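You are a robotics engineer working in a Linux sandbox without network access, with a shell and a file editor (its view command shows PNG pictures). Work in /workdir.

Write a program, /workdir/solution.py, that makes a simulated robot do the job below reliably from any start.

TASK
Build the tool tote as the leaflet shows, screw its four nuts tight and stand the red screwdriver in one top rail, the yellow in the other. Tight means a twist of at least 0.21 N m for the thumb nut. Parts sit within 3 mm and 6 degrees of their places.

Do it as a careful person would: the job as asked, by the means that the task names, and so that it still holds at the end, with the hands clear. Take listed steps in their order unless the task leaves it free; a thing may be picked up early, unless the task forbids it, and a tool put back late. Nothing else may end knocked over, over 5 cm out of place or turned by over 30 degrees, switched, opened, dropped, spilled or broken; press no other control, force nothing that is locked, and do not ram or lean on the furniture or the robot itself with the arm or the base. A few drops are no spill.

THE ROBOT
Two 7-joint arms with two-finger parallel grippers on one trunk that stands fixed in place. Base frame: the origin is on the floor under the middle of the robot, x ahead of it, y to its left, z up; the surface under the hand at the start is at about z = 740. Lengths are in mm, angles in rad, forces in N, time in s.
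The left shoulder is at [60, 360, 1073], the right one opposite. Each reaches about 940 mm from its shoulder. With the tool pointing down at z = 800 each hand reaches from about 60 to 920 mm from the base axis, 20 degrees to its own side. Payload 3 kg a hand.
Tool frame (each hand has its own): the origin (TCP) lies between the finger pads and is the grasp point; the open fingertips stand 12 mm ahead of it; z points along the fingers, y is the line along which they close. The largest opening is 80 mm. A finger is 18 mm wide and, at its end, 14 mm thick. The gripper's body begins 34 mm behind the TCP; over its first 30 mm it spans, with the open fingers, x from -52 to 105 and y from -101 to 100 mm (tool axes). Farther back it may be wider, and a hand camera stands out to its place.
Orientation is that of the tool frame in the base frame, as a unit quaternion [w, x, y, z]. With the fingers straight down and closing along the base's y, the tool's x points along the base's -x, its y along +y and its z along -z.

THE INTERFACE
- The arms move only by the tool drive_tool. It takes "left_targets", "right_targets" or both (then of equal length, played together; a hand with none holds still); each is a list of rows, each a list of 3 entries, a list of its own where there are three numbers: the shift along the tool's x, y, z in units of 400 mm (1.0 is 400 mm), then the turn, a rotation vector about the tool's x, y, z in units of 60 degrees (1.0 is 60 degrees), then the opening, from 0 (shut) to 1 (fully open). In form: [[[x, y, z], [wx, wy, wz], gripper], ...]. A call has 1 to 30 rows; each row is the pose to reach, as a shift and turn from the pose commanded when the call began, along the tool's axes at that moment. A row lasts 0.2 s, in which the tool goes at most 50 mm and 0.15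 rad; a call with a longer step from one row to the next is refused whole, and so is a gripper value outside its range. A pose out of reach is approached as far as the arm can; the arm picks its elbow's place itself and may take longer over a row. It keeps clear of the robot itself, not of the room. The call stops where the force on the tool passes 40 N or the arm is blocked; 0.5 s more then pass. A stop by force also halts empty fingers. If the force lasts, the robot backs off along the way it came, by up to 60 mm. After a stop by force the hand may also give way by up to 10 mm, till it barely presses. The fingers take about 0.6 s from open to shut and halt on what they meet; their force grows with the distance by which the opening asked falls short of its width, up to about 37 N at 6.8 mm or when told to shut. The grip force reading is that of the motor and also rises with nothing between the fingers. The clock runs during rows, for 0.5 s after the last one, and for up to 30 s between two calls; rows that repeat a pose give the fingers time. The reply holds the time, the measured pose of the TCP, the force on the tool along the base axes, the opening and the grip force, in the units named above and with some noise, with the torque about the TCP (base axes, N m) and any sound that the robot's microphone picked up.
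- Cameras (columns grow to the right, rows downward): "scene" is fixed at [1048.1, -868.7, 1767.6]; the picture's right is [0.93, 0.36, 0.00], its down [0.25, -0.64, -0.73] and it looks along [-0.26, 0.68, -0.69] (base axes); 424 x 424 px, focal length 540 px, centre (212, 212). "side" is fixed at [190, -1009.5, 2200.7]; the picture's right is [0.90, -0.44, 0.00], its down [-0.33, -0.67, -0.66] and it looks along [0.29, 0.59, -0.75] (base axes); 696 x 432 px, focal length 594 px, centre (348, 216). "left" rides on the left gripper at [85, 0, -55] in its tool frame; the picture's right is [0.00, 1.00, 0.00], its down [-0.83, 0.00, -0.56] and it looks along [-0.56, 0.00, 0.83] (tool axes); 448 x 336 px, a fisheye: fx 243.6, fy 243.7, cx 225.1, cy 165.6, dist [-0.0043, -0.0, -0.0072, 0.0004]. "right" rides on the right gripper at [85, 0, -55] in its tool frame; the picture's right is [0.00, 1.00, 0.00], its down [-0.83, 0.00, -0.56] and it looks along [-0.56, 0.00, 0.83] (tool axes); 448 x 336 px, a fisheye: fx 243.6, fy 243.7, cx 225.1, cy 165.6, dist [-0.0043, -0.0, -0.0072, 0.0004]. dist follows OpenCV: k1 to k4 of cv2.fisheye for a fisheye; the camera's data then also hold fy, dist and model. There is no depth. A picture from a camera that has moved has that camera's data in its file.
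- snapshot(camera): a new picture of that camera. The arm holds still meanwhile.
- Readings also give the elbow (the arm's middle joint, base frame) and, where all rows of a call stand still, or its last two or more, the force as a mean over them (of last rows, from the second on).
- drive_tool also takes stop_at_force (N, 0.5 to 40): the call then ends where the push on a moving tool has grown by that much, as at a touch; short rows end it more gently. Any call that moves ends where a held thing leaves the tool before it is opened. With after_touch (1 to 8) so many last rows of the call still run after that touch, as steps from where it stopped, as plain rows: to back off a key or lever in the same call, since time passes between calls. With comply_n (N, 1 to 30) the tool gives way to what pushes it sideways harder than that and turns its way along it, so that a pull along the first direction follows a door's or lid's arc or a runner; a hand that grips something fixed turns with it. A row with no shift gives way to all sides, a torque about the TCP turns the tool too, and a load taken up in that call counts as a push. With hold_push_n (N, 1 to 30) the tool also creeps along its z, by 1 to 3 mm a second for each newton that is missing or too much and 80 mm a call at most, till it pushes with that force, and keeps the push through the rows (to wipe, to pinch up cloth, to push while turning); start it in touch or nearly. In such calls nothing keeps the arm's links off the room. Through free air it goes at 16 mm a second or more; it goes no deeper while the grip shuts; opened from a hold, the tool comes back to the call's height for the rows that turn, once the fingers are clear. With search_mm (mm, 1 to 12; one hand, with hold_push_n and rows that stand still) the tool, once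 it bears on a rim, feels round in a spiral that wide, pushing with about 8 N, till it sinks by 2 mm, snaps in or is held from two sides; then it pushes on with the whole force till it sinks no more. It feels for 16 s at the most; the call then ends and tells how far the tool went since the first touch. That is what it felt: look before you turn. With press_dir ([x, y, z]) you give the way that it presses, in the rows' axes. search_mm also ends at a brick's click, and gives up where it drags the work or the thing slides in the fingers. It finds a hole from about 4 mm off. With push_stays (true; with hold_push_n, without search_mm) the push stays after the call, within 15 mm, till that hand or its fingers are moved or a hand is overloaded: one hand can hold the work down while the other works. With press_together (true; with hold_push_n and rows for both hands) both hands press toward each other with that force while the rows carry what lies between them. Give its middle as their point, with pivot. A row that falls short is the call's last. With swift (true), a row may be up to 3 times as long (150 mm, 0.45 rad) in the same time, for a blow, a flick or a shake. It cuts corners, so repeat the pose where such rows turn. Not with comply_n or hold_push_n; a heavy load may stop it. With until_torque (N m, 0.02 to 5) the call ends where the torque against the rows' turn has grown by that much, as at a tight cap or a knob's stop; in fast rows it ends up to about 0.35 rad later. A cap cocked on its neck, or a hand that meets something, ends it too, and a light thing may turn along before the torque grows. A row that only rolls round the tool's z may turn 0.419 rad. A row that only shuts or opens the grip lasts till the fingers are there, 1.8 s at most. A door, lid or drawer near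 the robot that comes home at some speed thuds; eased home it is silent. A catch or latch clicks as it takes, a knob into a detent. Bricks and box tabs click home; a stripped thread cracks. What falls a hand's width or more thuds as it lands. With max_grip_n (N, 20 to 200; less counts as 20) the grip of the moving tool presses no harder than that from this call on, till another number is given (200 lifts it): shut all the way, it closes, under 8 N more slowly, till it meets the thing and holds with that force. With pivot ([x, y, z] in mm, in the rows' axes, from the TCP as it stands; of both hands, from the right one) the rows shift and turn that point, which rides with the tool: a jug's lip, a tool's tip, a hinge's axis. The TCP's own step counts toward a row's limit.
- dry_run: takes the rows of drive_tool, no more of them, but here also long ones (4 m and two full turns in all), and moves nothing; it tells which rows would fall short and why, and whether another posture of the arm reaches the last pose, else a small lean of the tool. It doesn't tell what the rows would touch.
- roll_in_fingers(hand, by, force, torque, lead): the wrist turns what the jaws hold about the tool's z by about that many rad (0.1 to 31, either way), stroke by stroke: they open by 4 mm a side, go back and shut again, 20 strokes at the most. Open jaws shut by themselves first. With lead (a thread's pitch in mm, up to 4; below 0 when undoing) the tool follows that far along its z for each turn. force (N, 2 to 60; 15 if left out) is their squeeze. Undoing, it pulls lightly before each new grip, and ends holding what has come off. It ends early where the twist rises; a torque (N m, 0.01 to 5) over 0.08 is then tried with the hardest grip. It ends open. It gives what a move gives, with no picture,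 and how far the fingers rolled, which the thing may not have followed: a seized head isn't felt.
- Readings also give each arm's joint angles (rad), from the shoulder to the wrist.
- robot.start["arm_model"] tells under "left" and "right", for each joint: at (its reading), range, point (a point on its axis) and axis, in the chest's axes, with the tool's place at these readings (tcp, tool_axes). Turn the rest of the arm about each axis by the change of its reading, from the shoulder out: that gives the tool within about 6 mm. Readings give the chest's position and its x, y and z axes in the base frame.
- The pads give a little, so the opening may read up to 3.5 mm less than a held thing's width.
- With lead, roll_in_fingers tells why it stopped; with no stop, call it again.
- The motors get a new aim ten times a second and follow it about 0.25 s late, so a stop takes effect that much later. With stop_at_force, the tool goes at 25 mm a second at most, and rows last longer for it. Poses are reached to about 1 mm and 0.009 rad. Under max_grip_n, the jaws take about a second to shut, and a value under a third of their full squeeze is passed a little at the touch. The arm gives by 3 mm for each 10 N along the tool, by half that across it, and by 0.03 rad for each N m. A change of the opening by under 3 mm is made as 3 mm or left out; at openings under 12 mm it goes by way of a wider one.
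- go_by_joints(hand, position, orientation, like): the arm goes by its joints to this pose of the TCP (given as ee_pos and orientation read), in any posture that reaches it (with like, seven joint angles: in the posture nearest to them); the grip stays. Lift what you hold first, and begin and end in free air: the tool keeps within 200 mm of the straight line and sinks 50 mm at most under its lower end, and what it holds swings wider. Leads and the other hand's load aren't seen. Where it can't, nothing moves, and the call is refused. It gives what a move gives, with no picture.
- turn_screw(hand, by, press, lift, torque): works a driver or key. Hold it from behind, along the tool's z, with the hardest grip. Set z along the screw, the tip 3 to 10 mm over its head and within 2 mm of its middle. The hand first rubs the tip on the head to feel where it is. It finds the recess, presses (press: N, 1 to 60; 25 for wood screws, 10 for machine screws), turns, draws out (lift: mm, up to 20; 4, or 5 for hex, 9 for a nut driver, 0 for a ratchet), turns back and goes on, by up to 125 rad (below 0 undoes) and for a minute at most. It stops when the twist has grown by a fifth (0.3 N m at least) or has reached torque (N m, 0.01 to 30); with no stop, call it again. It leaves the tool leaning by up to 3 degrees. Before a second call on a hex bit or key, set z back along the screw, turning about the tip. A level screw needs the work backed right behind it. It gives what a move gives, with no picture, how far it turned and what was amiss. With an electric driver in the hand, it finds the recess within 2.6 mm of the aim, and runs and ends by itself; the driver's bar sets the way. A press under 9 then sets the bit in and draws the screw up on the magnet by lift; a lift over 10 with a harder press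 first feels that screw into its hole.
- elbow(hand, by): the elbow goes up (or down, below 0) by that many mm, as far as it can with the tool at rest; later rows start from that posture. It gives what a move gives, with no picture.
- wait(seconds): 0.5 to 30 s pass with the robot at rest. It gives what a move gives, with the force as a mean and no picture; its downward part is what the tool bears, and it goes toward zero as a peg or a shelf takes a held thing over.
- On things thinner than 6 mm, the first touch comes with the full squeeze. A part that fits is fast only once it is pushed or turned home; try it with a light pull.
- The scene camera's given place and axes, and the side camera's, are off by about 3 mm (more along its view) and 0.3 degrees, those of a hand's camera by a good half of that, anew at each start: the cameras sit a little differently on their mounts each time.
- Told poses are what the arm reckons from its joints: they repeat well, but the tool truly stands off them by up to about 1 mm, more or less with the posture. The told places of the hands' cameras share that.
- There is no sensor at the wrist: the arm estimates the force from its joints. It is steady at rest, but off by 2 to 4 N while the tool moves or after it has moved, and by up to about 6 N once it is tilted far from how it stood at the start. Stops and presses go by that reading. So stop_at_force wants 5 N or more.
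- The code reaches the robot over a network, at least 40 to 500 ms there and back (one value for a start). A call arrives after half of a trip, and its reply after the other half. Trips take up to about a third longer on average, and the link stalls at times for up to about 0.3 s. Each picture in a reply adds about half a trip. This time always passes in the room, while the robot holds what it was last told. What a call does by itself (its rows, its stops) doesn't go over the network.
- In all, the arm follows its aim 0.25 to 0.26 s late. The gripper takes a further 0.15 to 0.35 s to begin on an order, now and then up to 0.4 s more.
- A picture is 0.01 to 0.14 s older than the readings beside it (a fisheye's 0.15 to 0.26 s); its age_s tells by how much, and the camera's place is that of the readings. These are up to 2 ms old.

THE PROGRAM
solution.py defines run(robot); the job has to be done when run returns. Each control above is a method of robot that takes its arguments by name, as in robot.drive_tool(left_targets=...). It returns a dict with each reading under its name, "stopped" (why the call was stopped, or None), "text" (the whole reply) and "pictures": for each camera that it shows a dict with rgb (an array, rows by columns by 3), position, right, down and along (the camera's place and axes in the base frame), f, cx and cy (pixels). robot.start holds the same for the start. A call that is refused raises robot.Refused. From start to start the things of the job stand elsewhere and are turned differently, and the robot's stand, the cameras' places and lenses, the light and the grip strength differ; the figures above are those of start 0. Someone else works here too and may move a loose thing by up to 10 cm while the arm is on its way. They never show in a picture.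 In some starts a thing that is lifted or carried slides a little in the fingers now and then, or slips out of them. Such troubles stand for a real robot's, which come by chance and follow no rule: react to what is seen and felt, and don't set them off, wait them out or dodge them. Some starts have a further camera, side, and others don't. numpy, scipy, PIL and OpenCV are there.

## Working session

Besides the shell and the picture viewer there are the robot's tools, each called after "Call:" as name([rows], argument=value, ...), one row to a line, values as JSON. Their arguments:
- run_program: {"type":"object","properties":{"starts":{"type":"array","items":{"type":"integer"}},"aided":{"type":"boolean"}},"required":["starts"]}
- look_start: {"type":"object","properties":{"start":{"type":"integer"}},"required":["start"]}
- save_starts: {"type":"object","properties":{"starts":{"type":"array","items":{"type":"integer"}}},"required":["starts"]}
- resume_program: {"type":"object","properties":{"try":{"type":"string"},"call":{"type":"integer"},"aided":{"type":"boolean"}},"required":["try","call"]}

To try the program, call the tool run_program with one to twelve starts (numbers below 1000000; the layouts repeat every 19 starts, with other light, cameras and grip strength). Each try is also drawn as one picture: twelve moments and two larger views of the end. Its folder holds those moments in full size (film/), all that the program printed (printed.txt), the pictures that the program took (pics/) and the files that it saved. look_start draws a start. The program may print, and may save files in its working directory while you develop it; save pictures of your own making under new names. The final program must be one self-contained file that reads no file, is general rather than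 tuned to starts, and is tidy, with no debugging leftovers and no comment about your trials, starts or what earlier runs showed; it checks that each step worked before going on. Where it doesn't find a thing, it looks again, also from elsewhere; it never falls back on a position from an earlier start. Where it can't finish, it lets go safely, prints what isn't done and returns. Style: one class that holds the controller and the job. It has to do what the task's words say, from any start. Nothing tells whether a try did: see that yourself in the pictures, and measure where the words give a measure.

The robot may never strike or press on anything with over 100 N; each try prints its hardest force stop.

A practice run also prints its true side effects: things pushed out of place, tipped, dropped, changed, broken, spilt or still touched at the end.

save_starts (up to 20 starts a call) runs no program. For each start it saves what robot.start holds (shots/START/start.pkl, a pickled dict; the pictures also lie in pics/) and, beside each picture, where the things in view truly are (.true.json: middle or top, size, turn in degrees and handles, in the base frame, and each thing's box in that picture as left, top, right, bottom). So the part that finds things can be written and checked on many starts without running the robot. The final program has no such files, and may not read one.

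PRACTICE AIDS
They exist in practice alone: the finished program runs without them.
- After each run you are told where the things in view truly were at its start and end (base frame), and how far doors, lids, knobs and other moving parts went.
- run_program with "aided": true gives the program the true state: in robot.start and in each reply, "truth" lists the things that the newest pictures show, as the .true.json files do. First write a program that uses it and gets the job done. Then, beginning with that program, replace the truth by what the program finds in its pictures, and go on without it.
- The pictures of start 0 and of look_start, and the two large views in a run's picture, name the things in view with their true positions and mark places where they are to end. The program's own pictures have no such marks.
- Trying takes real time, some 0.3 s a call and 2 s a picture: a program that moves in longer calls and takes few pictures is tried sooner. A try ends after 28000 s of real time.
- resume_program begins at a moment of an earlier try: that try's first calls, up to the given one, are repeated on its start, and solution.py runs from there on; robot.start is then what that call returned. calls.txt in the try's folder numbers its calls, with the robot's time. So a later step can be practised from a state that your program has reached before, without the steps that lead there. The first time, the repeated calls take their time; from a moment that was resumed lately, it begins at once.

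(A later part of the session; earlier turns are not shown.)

```bash
cd /workdir && ls && wc -l src/* && cat mk.sh && cat dry.sh
```

```text
__pycache__
ba.py
base.txt
bt.sh
cam.py
chk.py
cl.sh
dry.py
dry.sh
ed.py
ev.py
fall.py
fuzz.py
fz.sh
lg.sh
mk.sh
mkset.py
off.py
pics
rect.py
resc.py
resc2.py
rs.py
rs2.py
runs
sh.py
shots
solution.py
src
start0
steps.py
t.py
t2.py
tl.py
tl.sh
tr.sh
v
w.py
x
   201 src/10_geometry.py
   333 src/20_parts.py
   202 src/30_vision.py
   227 src/35_find.py
    88 src/40_paths.py
   221 src/50_arms.py
   361 src/55_look.py
   249 src/60_plan.py
   292 src/65_handle.py
    90 src/70_nuts.py
   164 src/80_job.py
    25 src/dev.txt
  2453 total
#!/bin/bash
# mk.sh [tail]  -> dev build with src/dev.txt + tail ; mk.sh final -> clean build
cd /workdir
if [ "$1" = final ]; then cat src/*.py > solution.py; else cat src/*.py src/dev.txt $1 > solution.py; fi
python -m py_compile solution.py && wc -l solution.py
export OMP_NUM_THREADS=1 OPENBLAS_NUM_THREADS=1
cd /workdir; python dry.py 0 1 2 3 4 5 6 7 8 9 > x/o1 2>&1 & 
python dry.py 10 11 12 13 14 15 16 17 18 > x/o2 2>&1; wait; cat x/o1 x/o2
```

```bash
cd /workdir && cat src/10_geometry.py src/20_parts.py
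```

```text
"""Build the tool tote of the leaflet with two arms and their hand cameras.

Lengths are in mm and angles in degrees unless named otherwise. A pose is a 4 x 4 matrix.
Parts are found in plan views made from the hand cameras' pictures; their exact poses come from
fitting the edges of small solid models to the pictures.
"""
import itertools
import math
from collections import namedtuple
from types import SimpleNamespace

import cv2
import numpy as np
from numpy.linalg import inv
from scipy.ndimage import maximum_filter1d
from scipy.optimize import least_squares
from scipy.spatial import cKDTree
from scipy.spatial.transform import Rotation

# ---------------------------------------------------------------- poses

TABLE = 740.0
UP = np.array([0.0, 0.0, 1.0])
NOTHING = np.zeros((0, 3))


def pose(x=0.0, y=0.0, z=0.0, yaw=0.0):
    c, s = np.cos(np.radians(yaw)), np.sin(np.radians(yaw))
    return np.array([[c, -s, 0, x], [s, c, 0, y], [0, 0, 1, z], [0, 0, 0, 1.0]])


def twist(x):
    """The pose for a shift and a rotation vector, six numbers in all."""
    T = np.eye(4)
    T[:3, :3] = cv2.Rodrigues(np.radians(np.asarray(x[3:6], float)))[0]
    T[:3, 3] = x[:3]
    return T


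def untwist(T):
    return np.r_[T[:3, 3], Rotation.from_matrix(T[:3, :3]).as_rotvec(degrees=True)]


def carry(T, points):
    return np.asarray(points, float) @ T[:3, :3].T + T[:3, 3]


def raised(T, dz):
    return pose(z=dz) @ T


def yaw_of(T):
    return np.degrees(np.arctan2(T[1, 0], T[0, 0]))


def tilt_of(T):
    return np.degrees(np.arccos(np.clip(T[2, 2], -1, 1)))


def tilt_between(A, B):
    return float(tilt_of(A @ inv(B)))


def wrap(angle, period=360.0):
    return (angle + period / 2) % period - period / 2


def apart(A, B):
    return float(np.hypot(*(A[:2, 3] - B[:2, 3])))


def apart3(A, B):
    return float(np.linalg.norm(A[:3, 3] - B[:3, 3]))


def upright(T):
    return pose(*T[:3, 3], yaw_of(T))


def fallen(T):
    """Whether a part lies on its side, or hangs askew on something."""
    return tilt_of(T) > (5.5 if T[2, 3] < TABLE + 12 else 2.5)


def stance(T):
    """A part's pose without the slight lean that it has in a slot or that a picture gives it."""
    return T if fallen(T) else upright(T)


def unit(v):
    return v / (np.linalg.norm(v, axis=-1, keepdims=True) + 1e-12)


def heading(T):
    """The yaw of a tool that points down."""
    return yaw_of(T @ inv(tool((0, 0, 0))))


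def tool(point, yaw=0.0, lean=0.0, roll=0.0):
    """A tool pose. At yaw 0 the camera is on the robot's side; lean points the fingers away from it."""
    return pose(*point, yaw) @ twist([0, 0, 0, roll, 0, 0]) @ twist([0, 0, 0, 0, 180 - lean, 0])


# ---------------------------------------------------------------- solid models

# edges: short straight pieces (n, 2, 3); boxes: corners (n, 2, 3); rounds: upright cones (x, y, z0, z1, r0, r1)
Shape = namedtuple("Shape", "edges boxes rounds")


def box(x0, x1, y0, y1, z0, z1):
    return [[x0, y0, z0], [x1, y1, z1]]


def line(a, b, step):
    a, b = np.array(a, float), np.array(b, float)
    cuts = np.linspace(a, b, max(1, int(round(np.linalg.norm(b - a) / step))) + 1)
    return [[p, q] for p, q in zip(cuts, cuts[1:])]


def outline(corners, z, step):
    return [e for a, b in zip(corners, corners[1:] + corners[:1]) for e in line([*a, z], [*b, z], step)]


def circle(x, y, z, r, n):
    a = np.linspace(0, 2 * np.pi, n + 1)
    r = r * (1 + 1 / np.cos(np.pi / n)) / 2
    ring = np.c_[x + r * np.cos(a), y + r * np.sin(a), np.full(n + 1, z)]
    return [[p, q] for p, q in zip(ring, ring[1:])]


def solid(boxes=(), step=None, edges=(), rounds=()):
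    """A shape made of boxes and cones; with step, the boxes' true edges are added to the given ones."""
    boxes = np.array(boxes, float).reshape(-1, 2, 3)
    edges = list(edges)
    for axis in range(3 if step else 0):
        u, v = [a for a in range(3) if a != axis]
        stops = np.unique(boxes[:, :, axis])
        probes = np.zeros((4, 3))
        probes[:, [u, v]] = 0.05 * np.array([[1, 1], [1, -1], [-1, 1], [-1, -1]])
        for a, b, (lo, hi) in itertools.product(np.unique(boxes[:, :, u]), np.unique(boxes[:, :, v]),
                                                zip(stops, stops[1:])):
            ends = np.zeros((2, 3))
            ends[:, u], ends[:, v], ends[:, axis] = a, b, (lo, hi)
            near = (ends.mean(0) + probes)[:, None]
            if ((near > boxes[:, 0]) & (near < boxes[:, 1])).all(2).any(1).sum() % 2:
                edges += line(*ends, step)
    return Shape(np.array(edges, float).reshape(-1, 2, 3), boxes, np.array(rounds, float).reshape(-1, 6))


def merged(placed):
    """One shape from (shape, pose) pairs whose poses are turned by quarter turns only."""
    rounds = [np.r_[carry(T, [*r[:2], 0])[:2], r[2:4] + T[2, 3], r[4:]] for s, T in placed for r in s.rounds]
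    return Shape(np.concatenate([carry(T, s.edges) for s, T in placed]),
                 np.concatenate([np.sort(carry(T, s.boxes), 1) for s, T in placed]),
                 np.array(rounds).reshape(-1, 6))


def distance(shape, points):
    """How far each point is from the shape; 0 inside it."""
    p = points[:, None]
    gap = np.maximum(np.maximum(shape.boxes[:, 0] - p, p - shape.boxes[:, 1]), 0)
    best = np.sqrt((gap ** 2).sum(2)).min(1, initial=1e6)
    for x, y, z0, z1, *radii in shape.rounds:
        side = np.maximum(np.hypot(points[:, 0] - x, points[:, 1] - y) - max(radii), 0)
        best = np.minimum(best, np.hypot(side, np.maximum(np.maximum(z0 - points[:, 2], points[:, 2] - z1), 0)))
    return best


def screened(shape, eye, points, grow):
    """Which points the shape, grown by a margin, hides from the eye."""
    ray = points - eye
    ray = np.where(np.abs(ray) < 1e-6, 1e-6, ray)
    a = (shape.boxes[:, 0] - grow - eye) / ray[:, None]
    b = (shape.boxes[:, 1] + grow - eye) / ray[:, None]
    enter, leave = np.minimum(a, b).max(2), np.maximum(a, b).min(2)
    hit = ((enter < leave) & (enter < 1) & (leave > 0)).any(1)
    flat = (ray[:, :2] ** 2).sum(1)
    for x, y, z0, z1, *radii in shape.rounds:
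        off = eye[:2] - (x, y)
        mid = -(ray[:, :2] @ off) / flat
        room = mid ** 2 - (off @ off - (min(radii) + grow) ** 2) / flat
        half = np.sqrt(np.maximum(room, 0))
        a, b = (z0 - grow - eye[2]) / ray[:, 2], (z1 + grow - eye[2]) / ray[:, 2]
        enter, leave = np.maximum(mid - half, np.minimum(a, b)), np.minimum(mid + half, np.maximum(a, b))
        hit |= (room > 0) & (enter < leave) & (enter < 1) & (leave > 0)
    return hit


def skin(shape, step):
    """Points all over the shape's surface."""
    points = []
    for lo, hi in shape.boxes:
        axes = [np.linspace(a, b, int(np.ceil((b - a) / step)) + 1) for a, b in zip(lo, hi)]
        grid = np.stack(np.meshgrid(*axes), -1).reshape(-1, 3)
        points.append(grid[((grid == lo) | (grid == hi)).any(1)])
    for x, y, z0, z1, r0, r1 in shape.rounds:
        for z, r in np.linspace((z0, r0), (z1, r1), int(np.ceil((z1 - z0) / step)) + 1):
            points.append(np.array(circle(x, y, z, r, max(6, int(6.3 * r / step))))[:, 0])
    return np.concatenate(points)


# ---------------------------------------------------------------- the parts
# Each part's origin is in the middle of its underside, with x along its length.

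SUNK, DECK, RIM, RAIL_TOP, ROD_TOP = 14.0, 18.0, 88.0, 98.0, 107.0      # heights in the built tote
RODS = [(115.0, 60.0), (-115.0, 60.0), (-115.0, -60.0), (115.0, -60.0)]
NUT_R, NUT_HUB, NUT_H, NUT_GRIP, NUT_GAPE = 13.8, 5.4, 16.0, 15.5, 36.0
THREAD = 6.0                # how far over the rail a nut takes the thread; it sinks by 1 mm a turn


def floor_shape():
    cuts = [(90.9, 5.3), (33.9, 5.3), (33.9, 56.3), (26.1, 56.3), (26.1, 5.3)]
    half = cuts + [(-x, y) for x, y in cuts[::-1]]
    edges = outline(half + [(-x, -y) for x, y in half], DECK, 8)
    edges += outline([(137, 82), (-137, 82), (-137, -82), (137, -82)], DECK, 10)
    for x, y in RODS:
        edges += outline([(x + a, y + b) for a, b in 15.9 * np.array([(1, 1), (-1, 1), (-1, -1), (1, -1)])], DECK, 8)
    rods = [(x, y, DECK, ROD_TOP, 2.8, 2.8) for x, y in RODS]
    return solid([box(-137, 137, -82, 82, 0, DECK)], None, edges, rods)


def post_shape():
    corners = [box(*sorted((4 * a, 15 * a)), *sorted((4 * b, 15 * b)), 0, 74) for a in (1, -1) for b in (1, -1)]
    return solid(corners + [box(-7, 7, -7, 7, 0, 74)], 6, circle(0, 0, 74, 3.75, 8) + circle(0, 0, 0, 3.75, 8))


def board_shape(thickness, panels):
    """A board whose few edges across its thickness count threefold, as they alone place it when seen edge-on."""
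    shape = solid([box(x0, x1, -thickness / 2, thickness / 2, z0, z1) for x0, x1, z0, z1 in panels], 7)
    across = shape.edges[:, 0, 1] != shape.edges[:, 1, 1]
    return shape._replace(edges=np.repeat(shape.edges, np.where(across, 3, 1), 0))


def rail_shape():
    holes = [e for x, y, r in ((60, 11, 4), (-60, 11, 4), (0, -5, 3.75)) for e in circle(x, y, 10, r, 10)]
    return solid([box(-75, 75, -26, 26, 0, 10)], 8, holes)


def rack_shape():
    ribs = [box(-135, 135, *sorted((y + side * gap, y + side * (gap + 7))), 0, 22.5)
            for y, gap in ((-126, 4.5), (-63, 4.5), (0, 4.5), (63, 4.5), (126, 5.5)) for side in (1, -1)]
    return solid([box(-135, 135, -146, 146, 0, 6)] + ribs, 15)


def nut_shape():
    rims = circle(0, 0, NUT_H, NUT_R, 20) + circle(0, 0, NUT_HUB, NUT_R, 20) + circle(0, 0, 0, 7, 12)
    rims += circle(0, 0, NUT_H, 3.05, 10) + circle(0, 0, 0, 3.05, 10)
    return solid(edges=rims, rounds=[(0, 0, 0, NUT_HUB, 7, 7), (0, 0, NUT_HUB, NUT_H, NUT_R, NUT_R)])


def driver_shape():
    profile = [(57, 10), (59.5, 12), (63, 12), (72, 9), (86, 13), (123, 13), (134, 8.5)]
    handle = [(0, 0, z0, z1, r0, r1) for (z0, r0), (z1, r1) in zip(profile, profile[1:])]
    rims = circle(0, 0, 134, 8.5, 14) + circle(0, 0, 59.5, 12, 14)
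    return solid(edges=rims, rounds=[(0, 0, 0, 57, 3, 3)] + handle)


SHAPES = {
    "floor": floor_shape(),
    "post": post_shape(),
    "long": board_shape(6, [(-107, 107, 0, 70)]),
    "short": board_shape(6, [(-52, 52, 0, 70)]),
    "divider": board_shape(6, [(-55.5, -5.5, 0, 73.5), (5.5, 55.5, 0, 73.5), (-55.5, 55.5, 0, 36.5)]),
    "handle": board_shape(9, [(-90, -34, 0, 73.5), (34, 90, 0, 73.5), (-26, 26, 0, 73.5), (-72, 72, 37, 100),
                              (-60, -43, 90, 148), (43, 60, 90, 148), (-60, 60, 129, 148)]),
    "rail": rail_shape(),
    "nut": nut_shape(),
    "red": driver_shape(),
    "yellow": driver_shape(),
    "rack": rack_shape(),
    "block": solid([box(-65, 65, -20, 20, 0, 44)], 10),
}
SKINS = {kind: skin(shape, 15 if kind == "rack" else 7) for kind, shape in SHAPES.items()}

# foot: how high it stands over the table as laid out; level: the height at which it shows in a plan view;
# turn: the angle after which it looks the same (0 if round); width: between the fingers;
# sure: the least rating at which it counts as found in a plan view; seen: the least share of its edges
# that a close picture has to show; entry: how far over its seat it first meets the tote;
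# seats: its places in the floor's frame.
Kind = namedtuple("Kind", "name colour foot level turn width sure seen entry seats")
HOLES = [pose(x, 0, RAIL_TOP - 57) for x in (99, -99)]
KINDS = {
    "floor": Kind("floor", "wood", 0, DECK, 180, 0, 0.1, 0.33, 0, [pose()]),
    "post": Kind("corner post", None, 0, 74, 90, 30, 0.09, 0.5, 93, [pose(x, y, SUNK) for x, y in RODS]),
    "short": Kind("short board", "green", 6, 70, 180, 6, 0.1, 0.42, 70, [pose(x, 0, DECK, 90) for x in (115, -115)]),
    "long": Kind("long board", "green", 6, 70, 180, 6, 0.1, 0.42, 70, [pose(0, y, DECK) for y in (60, -60)]),
    "divider": Kind("divider", "wood", 6, 73.5, 180, 6, 0.1, 0.42, 74, [pose(x, 0, SUNK, 90) for x in (30, -30)]),
    "handle": Kind("handle board", "wood", 6, 148, 180, 9, 0.1, 0.42, 74, [pose(0, 0, SUNK)]),
    "rail": Kind("top rail", "wood", 0, 10, 360, 52, 0.45, 0.55, 19, [pose(104, 0, RIM, -90), pose(-104, 0, RIM, 90)]),
    "nut": Kind("thumb nut", "black", 0, NUT_H, 0, 2 * NUT_R, 0.35, 0.48, 9, [pose(*r, RAIL_TOP) for r in RODS]),
    "red": Kind("red screwdriver", "red", 5, 105, 0, 26, 0.04, 0.3, 57, HOLES[:1]),
    "yellow": Kind("yellow screwdriver", "yellow", 5, 105, 0, 26, 0.04, 0.3, 57, HOLES[1:]),
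}
BOARDS, DRIVERS, SMALL = ("short", "long", "divider", "handle"), ("red", "yellow"), ("post", "rail", "nut")
FINISHED = np.concatenate([carry(seat, SKINS[k]) for k in KINDS for seat in KINDS[k].seats if k not in DRIVERS])
IN_RACK = [(kind, pose(x, y, 6)) for kind, x, y in [("short", 70, -126), ("short", -70, -126), ("divider", 72, -63),
                                                    ("divider", -72, -63), ("long", 0, 0), ("long", 0, 63),
                                                    ("handle", 0, 126)]]
FLOOR_RIM = np.array(outline([(137, 82), (-137, 82), (-137, -82), (137, -82)], 0, 15))[:, 0]


def footprint(kind):
    """Points along the outline of a part, as seen from above."""
    corners = cv2.convexHull(SKINS[kind][:, :2].astype(np.float32))[:, 0].tolist()
    return np.array(outline(corners, 0, 12))[:, 0]


def ends(kind):
    """The two ends of a part's underside."""
    return SHAPES[kind].boxes[:, :, 0].max(initial=0) * np.array([[1, 0, 0], [-1, 0, 0]])


def strain(route, seat):
    """The lever at which the table's friction twists a post by which the floor is dragged through these poses."""
    rims = np.array([carry(T, FLOOR_RIM) for T in route])
    arms = rims - np.array([(T @ seat)[:3, 3] for T in route])[:, None]
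    return np.abs(np.cross(arms[1:], unit(np.diff(rims, axis=0)))[..., 2].mean(1)).mean()


def intrusion(route, points):
    """How far the points come into a margin round the floor while it is dragged through these poses."""
    return max(0.0, *(((137 + 22, 82 + 22) - np.abs(carry(inv(T), points)[:, :2])).min(1).max() for T in route))


def middle_of(kind, T):
    """A level frame in the middle of a part."""
    return pose(*carry(T, (0, 0, SKINS[kind][:, 2].max() / 2)))


def flipped(kind, T):
    """The part turned upside down where it is."""
    return T @ twist([0, 0, SKINS[kind][:, 2].max(), 0, 180, 0])


def alike(kind, T):
    """The poses that put a part in the same place, the most upright first."""
    both = kind in ("post", "short", "long", "rail")
    return sorted([T, flipped(kind, T)] if both else [T], key=tilt_of)


def mismatch(kind, A, B):
    """How far the surface of a part at A lies from where it would be at B."""
    return distance(SHAPES[kind], carry(inv(B) @ A, SKINS[kind][::5])).max()


def levelled(kind, T):
    """A part that lies askew, set level about its middle, with its lowest point where it is."""
    axis = max([*T[:3, :3].T, *-T[:3, :3].T], key=lambda a: a[2])
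    turn = twist([0, 0, 0, *unit(np.cross(axis, UP)) * np.degrees(np.arccos(min(axis[2], 1)))])
    level = middle_of(kind, T) @ turn @ inv(middle_of(kind, T)) @ T
    return raised(level, carry(T, SKINS[kind])[:, 2].min() - carry(level, SKINS[kind])[:, 2].min())


def grounded(kind, T):
    """A part put level on the table where it is."""
    level = levelled(kind, T)
    return raised(level, TABLE - carry(level, SKINS[kind])[:, 2].min())


def stood_up(kind, T):
    """A leaning board turned about its upper edge till it hangs straight down, as it does when it is pinched there."""
    points, normal = carry(T, SKINS[kind]), T[:3, 1] * np.sign(T[2, 1])
    pivot = pose(*points[points[:, 2] > points[:, 2].max() - 6].mean(0))
    return pivot @ twist([0, 0, 0, *unit(np.cross(UP, normal)) * np.degrees(np.arcsin(normal[2]))]) @ inv(pivot) @ T


def guises(part):
    """The poses that a fallen part can be taken for, in its own frame: either way up; as it lies, or set straight."""
    leaning = part.kind in BOARDS and 0.1 < abs(part.pose[2, 1]) < 0.85
    straight = stood_up(part.kind, part.pose) if leaning else levelled(part.kind, part.pose)
    poses = [part.pose] + [straight] * (tilt_between(part.pose, straight) > 3)
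    return [inv(part.pose) @ T for P in poses for T in alike(part.kind, P)]


def attitudes(kind):
    """The ways in which a part can come to lie or lean, yaw apart: centred, with its lowest point at height 0."""
    most = 181 if len(alike(kind, pose())) == 1 else 91
    if kind in BOARDS + ("rail",):
        angles = [*itertools.product(range(0, most, 10), (0, 10, -10, 20, -20), [0])]
        angles += itertools.product(range(-60, 61, 10), [0], (40, 70, 90, 112)) if kind in BOARDS else \
            itertools.product([0], range(30, 91, 10), [0])
    else:
        angles = [(0, slope, 0) for slope in range(0, most, 30 if kind == "nut" else 10)]
    for roll, slope, spin in angles:
        T = twist([0, 0, 0, 0, slope, 0]) @ twist([0, 0, 0, roll, 0, 0]) @ twist([0, 0, 0, 0, spin, 0])
        points = carry(T, SKINS[kind])
        yield pose(*-(points.min(0) + points.max(0))[:2] / 2, -points[:, 2].min()) @ T


def turns(kind):
    """The turns about its upright that leave a part as it is."""
    return [pose(yaw=a) for a in range(0, 360, KINDS[kind].turn or 15)]


# ---------------------------------------------------------------- the hand, in the tool frame

LENS = np.array([85.0, 0.0, -55.0])
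CAMERA = pose(*LENS) @ twist([0, 0, 0, 0, -34.16, 0]) @ pose(yaw=90)
PALM = [box(-24, 24, -102, 102, -66, -34), box(-31, 31, -102, 102, -112, -66), box(-52, -24, -17, 17, -81, -45)]
RIG = solid(PALM + [box(70, 112, -17, 17, -84, -44), box(24, 90, -10, 10, -105, -65), box(-95, 0, -36, 36, -158, -100)],
            rounds=[(0, 0, -260, -100, 48, 48)])
RIG_CORNERS = skin(RIG, 60)
BETWEEN_PADS = np.array([1, 0, 1, 0, 1, 0])                 # the shifts and the turn that the pads leave to a held part


def fingers(opening):
    return [box(-x, x, *sorted((side * (opening / 2 + inner), side * (opening / 2 + outer))), z0, z1)
            for x, inner, outer, z0, z1 in ((9, 0, 14, -6, 12), (10, 6, 21, -20, -6), (11, 8, 26, -34, -20))
            for side in (1, -1)]


def tip_depth(lean):
    """How far the fingertips reach below the TCP."""
    return 12 * np.cos(np.radians(lean)) + 9 * abs(np.sin(np.radians(lean)))


def fingertips(T, opening):
    """The height of the lowest corner of the fingers."""
    return T[2, 3] + 12 * T[2, 2] - 9 * abs(T[2, 0]) - (opening / 2 + 14) * abs(T[2, 1])


def hand_shape(opening):
    return solid(list(RIG.boxes) + fingers(opening), rounds=RIG.rounds)


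def grasps(kind):
    """Ways to hold a part, as (cost, the tool's pose in the part's frame), the cheapest first."""
    holds = {"post": [(0, 66)], "long": [(-45, 62), (-60, 62)], "short": [(0, 62), (-20, 62), (-30, 62)],
             "divider": [(-22, 65.5), (22, 65.5), (-33, 65.5)], "handle": [(-20, 140), (-45, 140), (45, 140)],
             "rail": [(-45, 15), (-60, 15), (60, 15)], "nut": [(0, NUT_GRIP)]}.get(kind, [(0, 113)])
    tilts = (0, 2, -2, 4, -4, 6, -6, 8, -8) if kind == "handle" else (0,)
    found = []
    for (rank, (x, z)), lean, tilt in itertools.product(enumerate(holds), range(-55, 56, 5), tilts):
        grasp = tool((x, 0, max(z, tip_depth(lean) + 3)), 0, lean)
        if distance(RIG, carry(inv(grasp), SKINS[kind])).min() > 3:
            cost = rank + abs(lean) / (5 if lean > 0 else 4) + abs(tilt)
            found += [(cost, twist([0, 0, 0, tilt, 0, 0]) @ pose(yaw=yaw) @ grasp)
                      for yaw in range(0, 360, min(KINDS[kind].turn, 180) or 15)]
    return sorted(found, key=lambda g: g[0])


def flat_span(kind):
    """What the fingers span of a board that lies flat: its height, or the bar over the handle board's window."""
    return 19.0 if kind == "handle" else KINDS[kind].level


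def side_grasps(kind):
    """Ways to hold a part that has fallen over, leaving room for the other hand to take it the right way."""
    if kind in BOARDS + ("rail",):
        places = {"long": (20, 45, 70, 90), "handle": (30, 0), "rail": (60, 30)}.get(kind, (38,))
        depth = -8.0 if kind == "rail" else KINDS[kind].width / 2 - 1.2
        middle = KINDS[kind].level - flat_span(kind) / 2
        flat = [(abs(lean) / 10, twist([0, 0, middle, roll, 0, 0]) @ tool((-x, 0, tip_depth(lean) - depth), 0, lean))
                for lean in (0, 15, -15, 30, -30) for x in places for roll in (90, -90)]
        by_end = [(1 + abs(lean - 90) / 20, tool(ends(kind)[1] + (8, 0, z), 0, lean))
                  for lean in range(45, 181, 15) for z in (12, 35, 58) if kind in BOARDS and (lean < 130 or z < 20)]
        return [(cost, pose(yaw=yaw) @ grasp @ pose(yaw=half))
                for cost, grasp in flat + by_end for yaw in (0, 180) for half in (0, 180)]
    heights = {"post": (22, 34, 10), "nut": ((NUT_HUB + NUT_H) / 2,)}.get(kind, (88, 63))
    leans = (180, 165, 150, 135, 120) if kind == "nut" else (90, 75, 105, 60, 120, 45, 135)
    return [(rank / 2 + back / 5, pose(yaw=yaw) @ tool((0, 0, z), 0, side * lean) @ pose(z=-back))
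            for rank, lean in enumerate(leans) for back in ((3, 9.5) if kind == "nut" else (2.5, 8)) for z in heights
            for side in (1, -1) for yaw in range(0, 360, KINDS[kind].turn or 15)]


def span(kind, grasp):
    """How thick the part is between the fingers."""
    across = abs(grasp[2, 1]) > (0.87 if kind in BOARDS else 0.7)
    return flat_span(kind) if kind in BOARDS + ("rail",) and across else KINDS[kind].width


def squared(kind, grasp):
    """A grasp as it is once the pads have tilted the handle board to lie flat between them."""
    slight = kind == "handle" and abs(grasp[2, 1]) < 0.2
    return twist([0, 0, 0, -np.degrees(np.arcsin(slight * grasp[2, 1])) * np.sign(grasp[1, 1]), 0, 0]) @ grasp


GRASPS = {kind: grasps(kind) for kind in KINDS if kind != "floor"}
SIDE_GRASPS = {kind: side_grasps(kind) for kind in GRASPS}
UPRIGHT_ON_NUT = [(cost, grasp) for cost, grasp in GRASPS["nut"] if cost == 0]
AT_BOARD_END = [(lean / 10, pose(yaw=yaw) @ tool((-101, 0, 65), 0, lean)) for lean in (10, 20, 0) for yaw in (0, 180)]
FINGERTIP_DOWN = [(abs(lean) / 5, tool((0, 0, 1 + tip_depth(lean)), yaw, lean))
                  for lean in range(-50, 51, 5) for yaw in range(0, 360, 20)]


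def on_top(part):
    """Ways to stand the shut fingertips on a part: in its middle, or toward one of its ends."""
    T, size = stance(part.pose), np.ptp(SKINS[part.kind], axis=0)
    points, ways = carry(T, SKINS[part.kind]), []
    for side in (0, 1, -1) if size.max() > 100 or fallen(T) and size.max() > 60 else (0,):
        spot = middle_of(part.kind, T)[:2, 3] + 0.3 * side * size.max() * T[:2, size.argmax()]
        top = inv(T) @ pose(*spot, points[np.linalg.norm(points[:, :2] - spot, axis=1) < 21, 2].max(), yaw_of(T))
        ways += [(cost + abs(side), top @ grasp) for cost, grasp in FINGERTIP_DOWN]
    if fallen(T):
        ways = [way for way in ways if distance(RIG, carry(inv(way[1]), SKINS[part.kind][::5])).min() > 5]
    return sorted(ways, key=lambda way: way[0])


def turned(turn, ways):
    return [(cost, turn @ grasp) for cost, grasp in ways]


def touches(part):
    """All the ways in which a hand can move a part that stands as it should."""
    return sorted(GRASPS[part.kind] + (on_top(part) if part.kind == "rail" else []), key=lambda way: way[0])


def takings(kind, given):
    """The ways, as (how the part is turned over, grasp), to take a part that the other hand holds with this grasp."""
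    body = hand_shape(min(80.0, span(kind, given) + 10))
    taking = skin(hand_shape(gape(kind, GRASPS[kind][0][1])), 8)
    for (_, grasp), turn in itertools.product(GRASPS[kind], alike(kind, pose())):
        T = inv(given) @ turn @ grasp
        if T[2, 2] < 0.3 and all(distance(body, carry(T @ pose(z=z), taking)).min() > 3.5 for z in (0, -20)):
            yield turn, grasp


def lift(kind):
    """How far a part is raised before it is carried off."""
    return 50.0 if kind in DRIVERS else 22.0


def gape(kind, grasp):
    """How far the fingers open to take a part, or to stand on it."""
    between_tips = [(x, y, 12) for x in (-9, 9) for y in range(-14, 15, 4)] + [(0, 0, 6)]
    if distance(SHAPES[kind], carry(squared(kind, grasp), between_tips)).min() > 0.5:
        return 0.0
    thick = span(kind, grasp)
    if thick < 10:
        x, y, z = np.abs(carry(inv(grasp), SKINS[kind]) + (0, 0, 40)).T
        return float(np.clip(2 * y[(x < 13) & (z < 55)].max(initial=0) + 12, 61 if kind == "handle" else 28, 80))
    return min(80.0, thick + (16.0 if kind == "nut" else 22.0))
```

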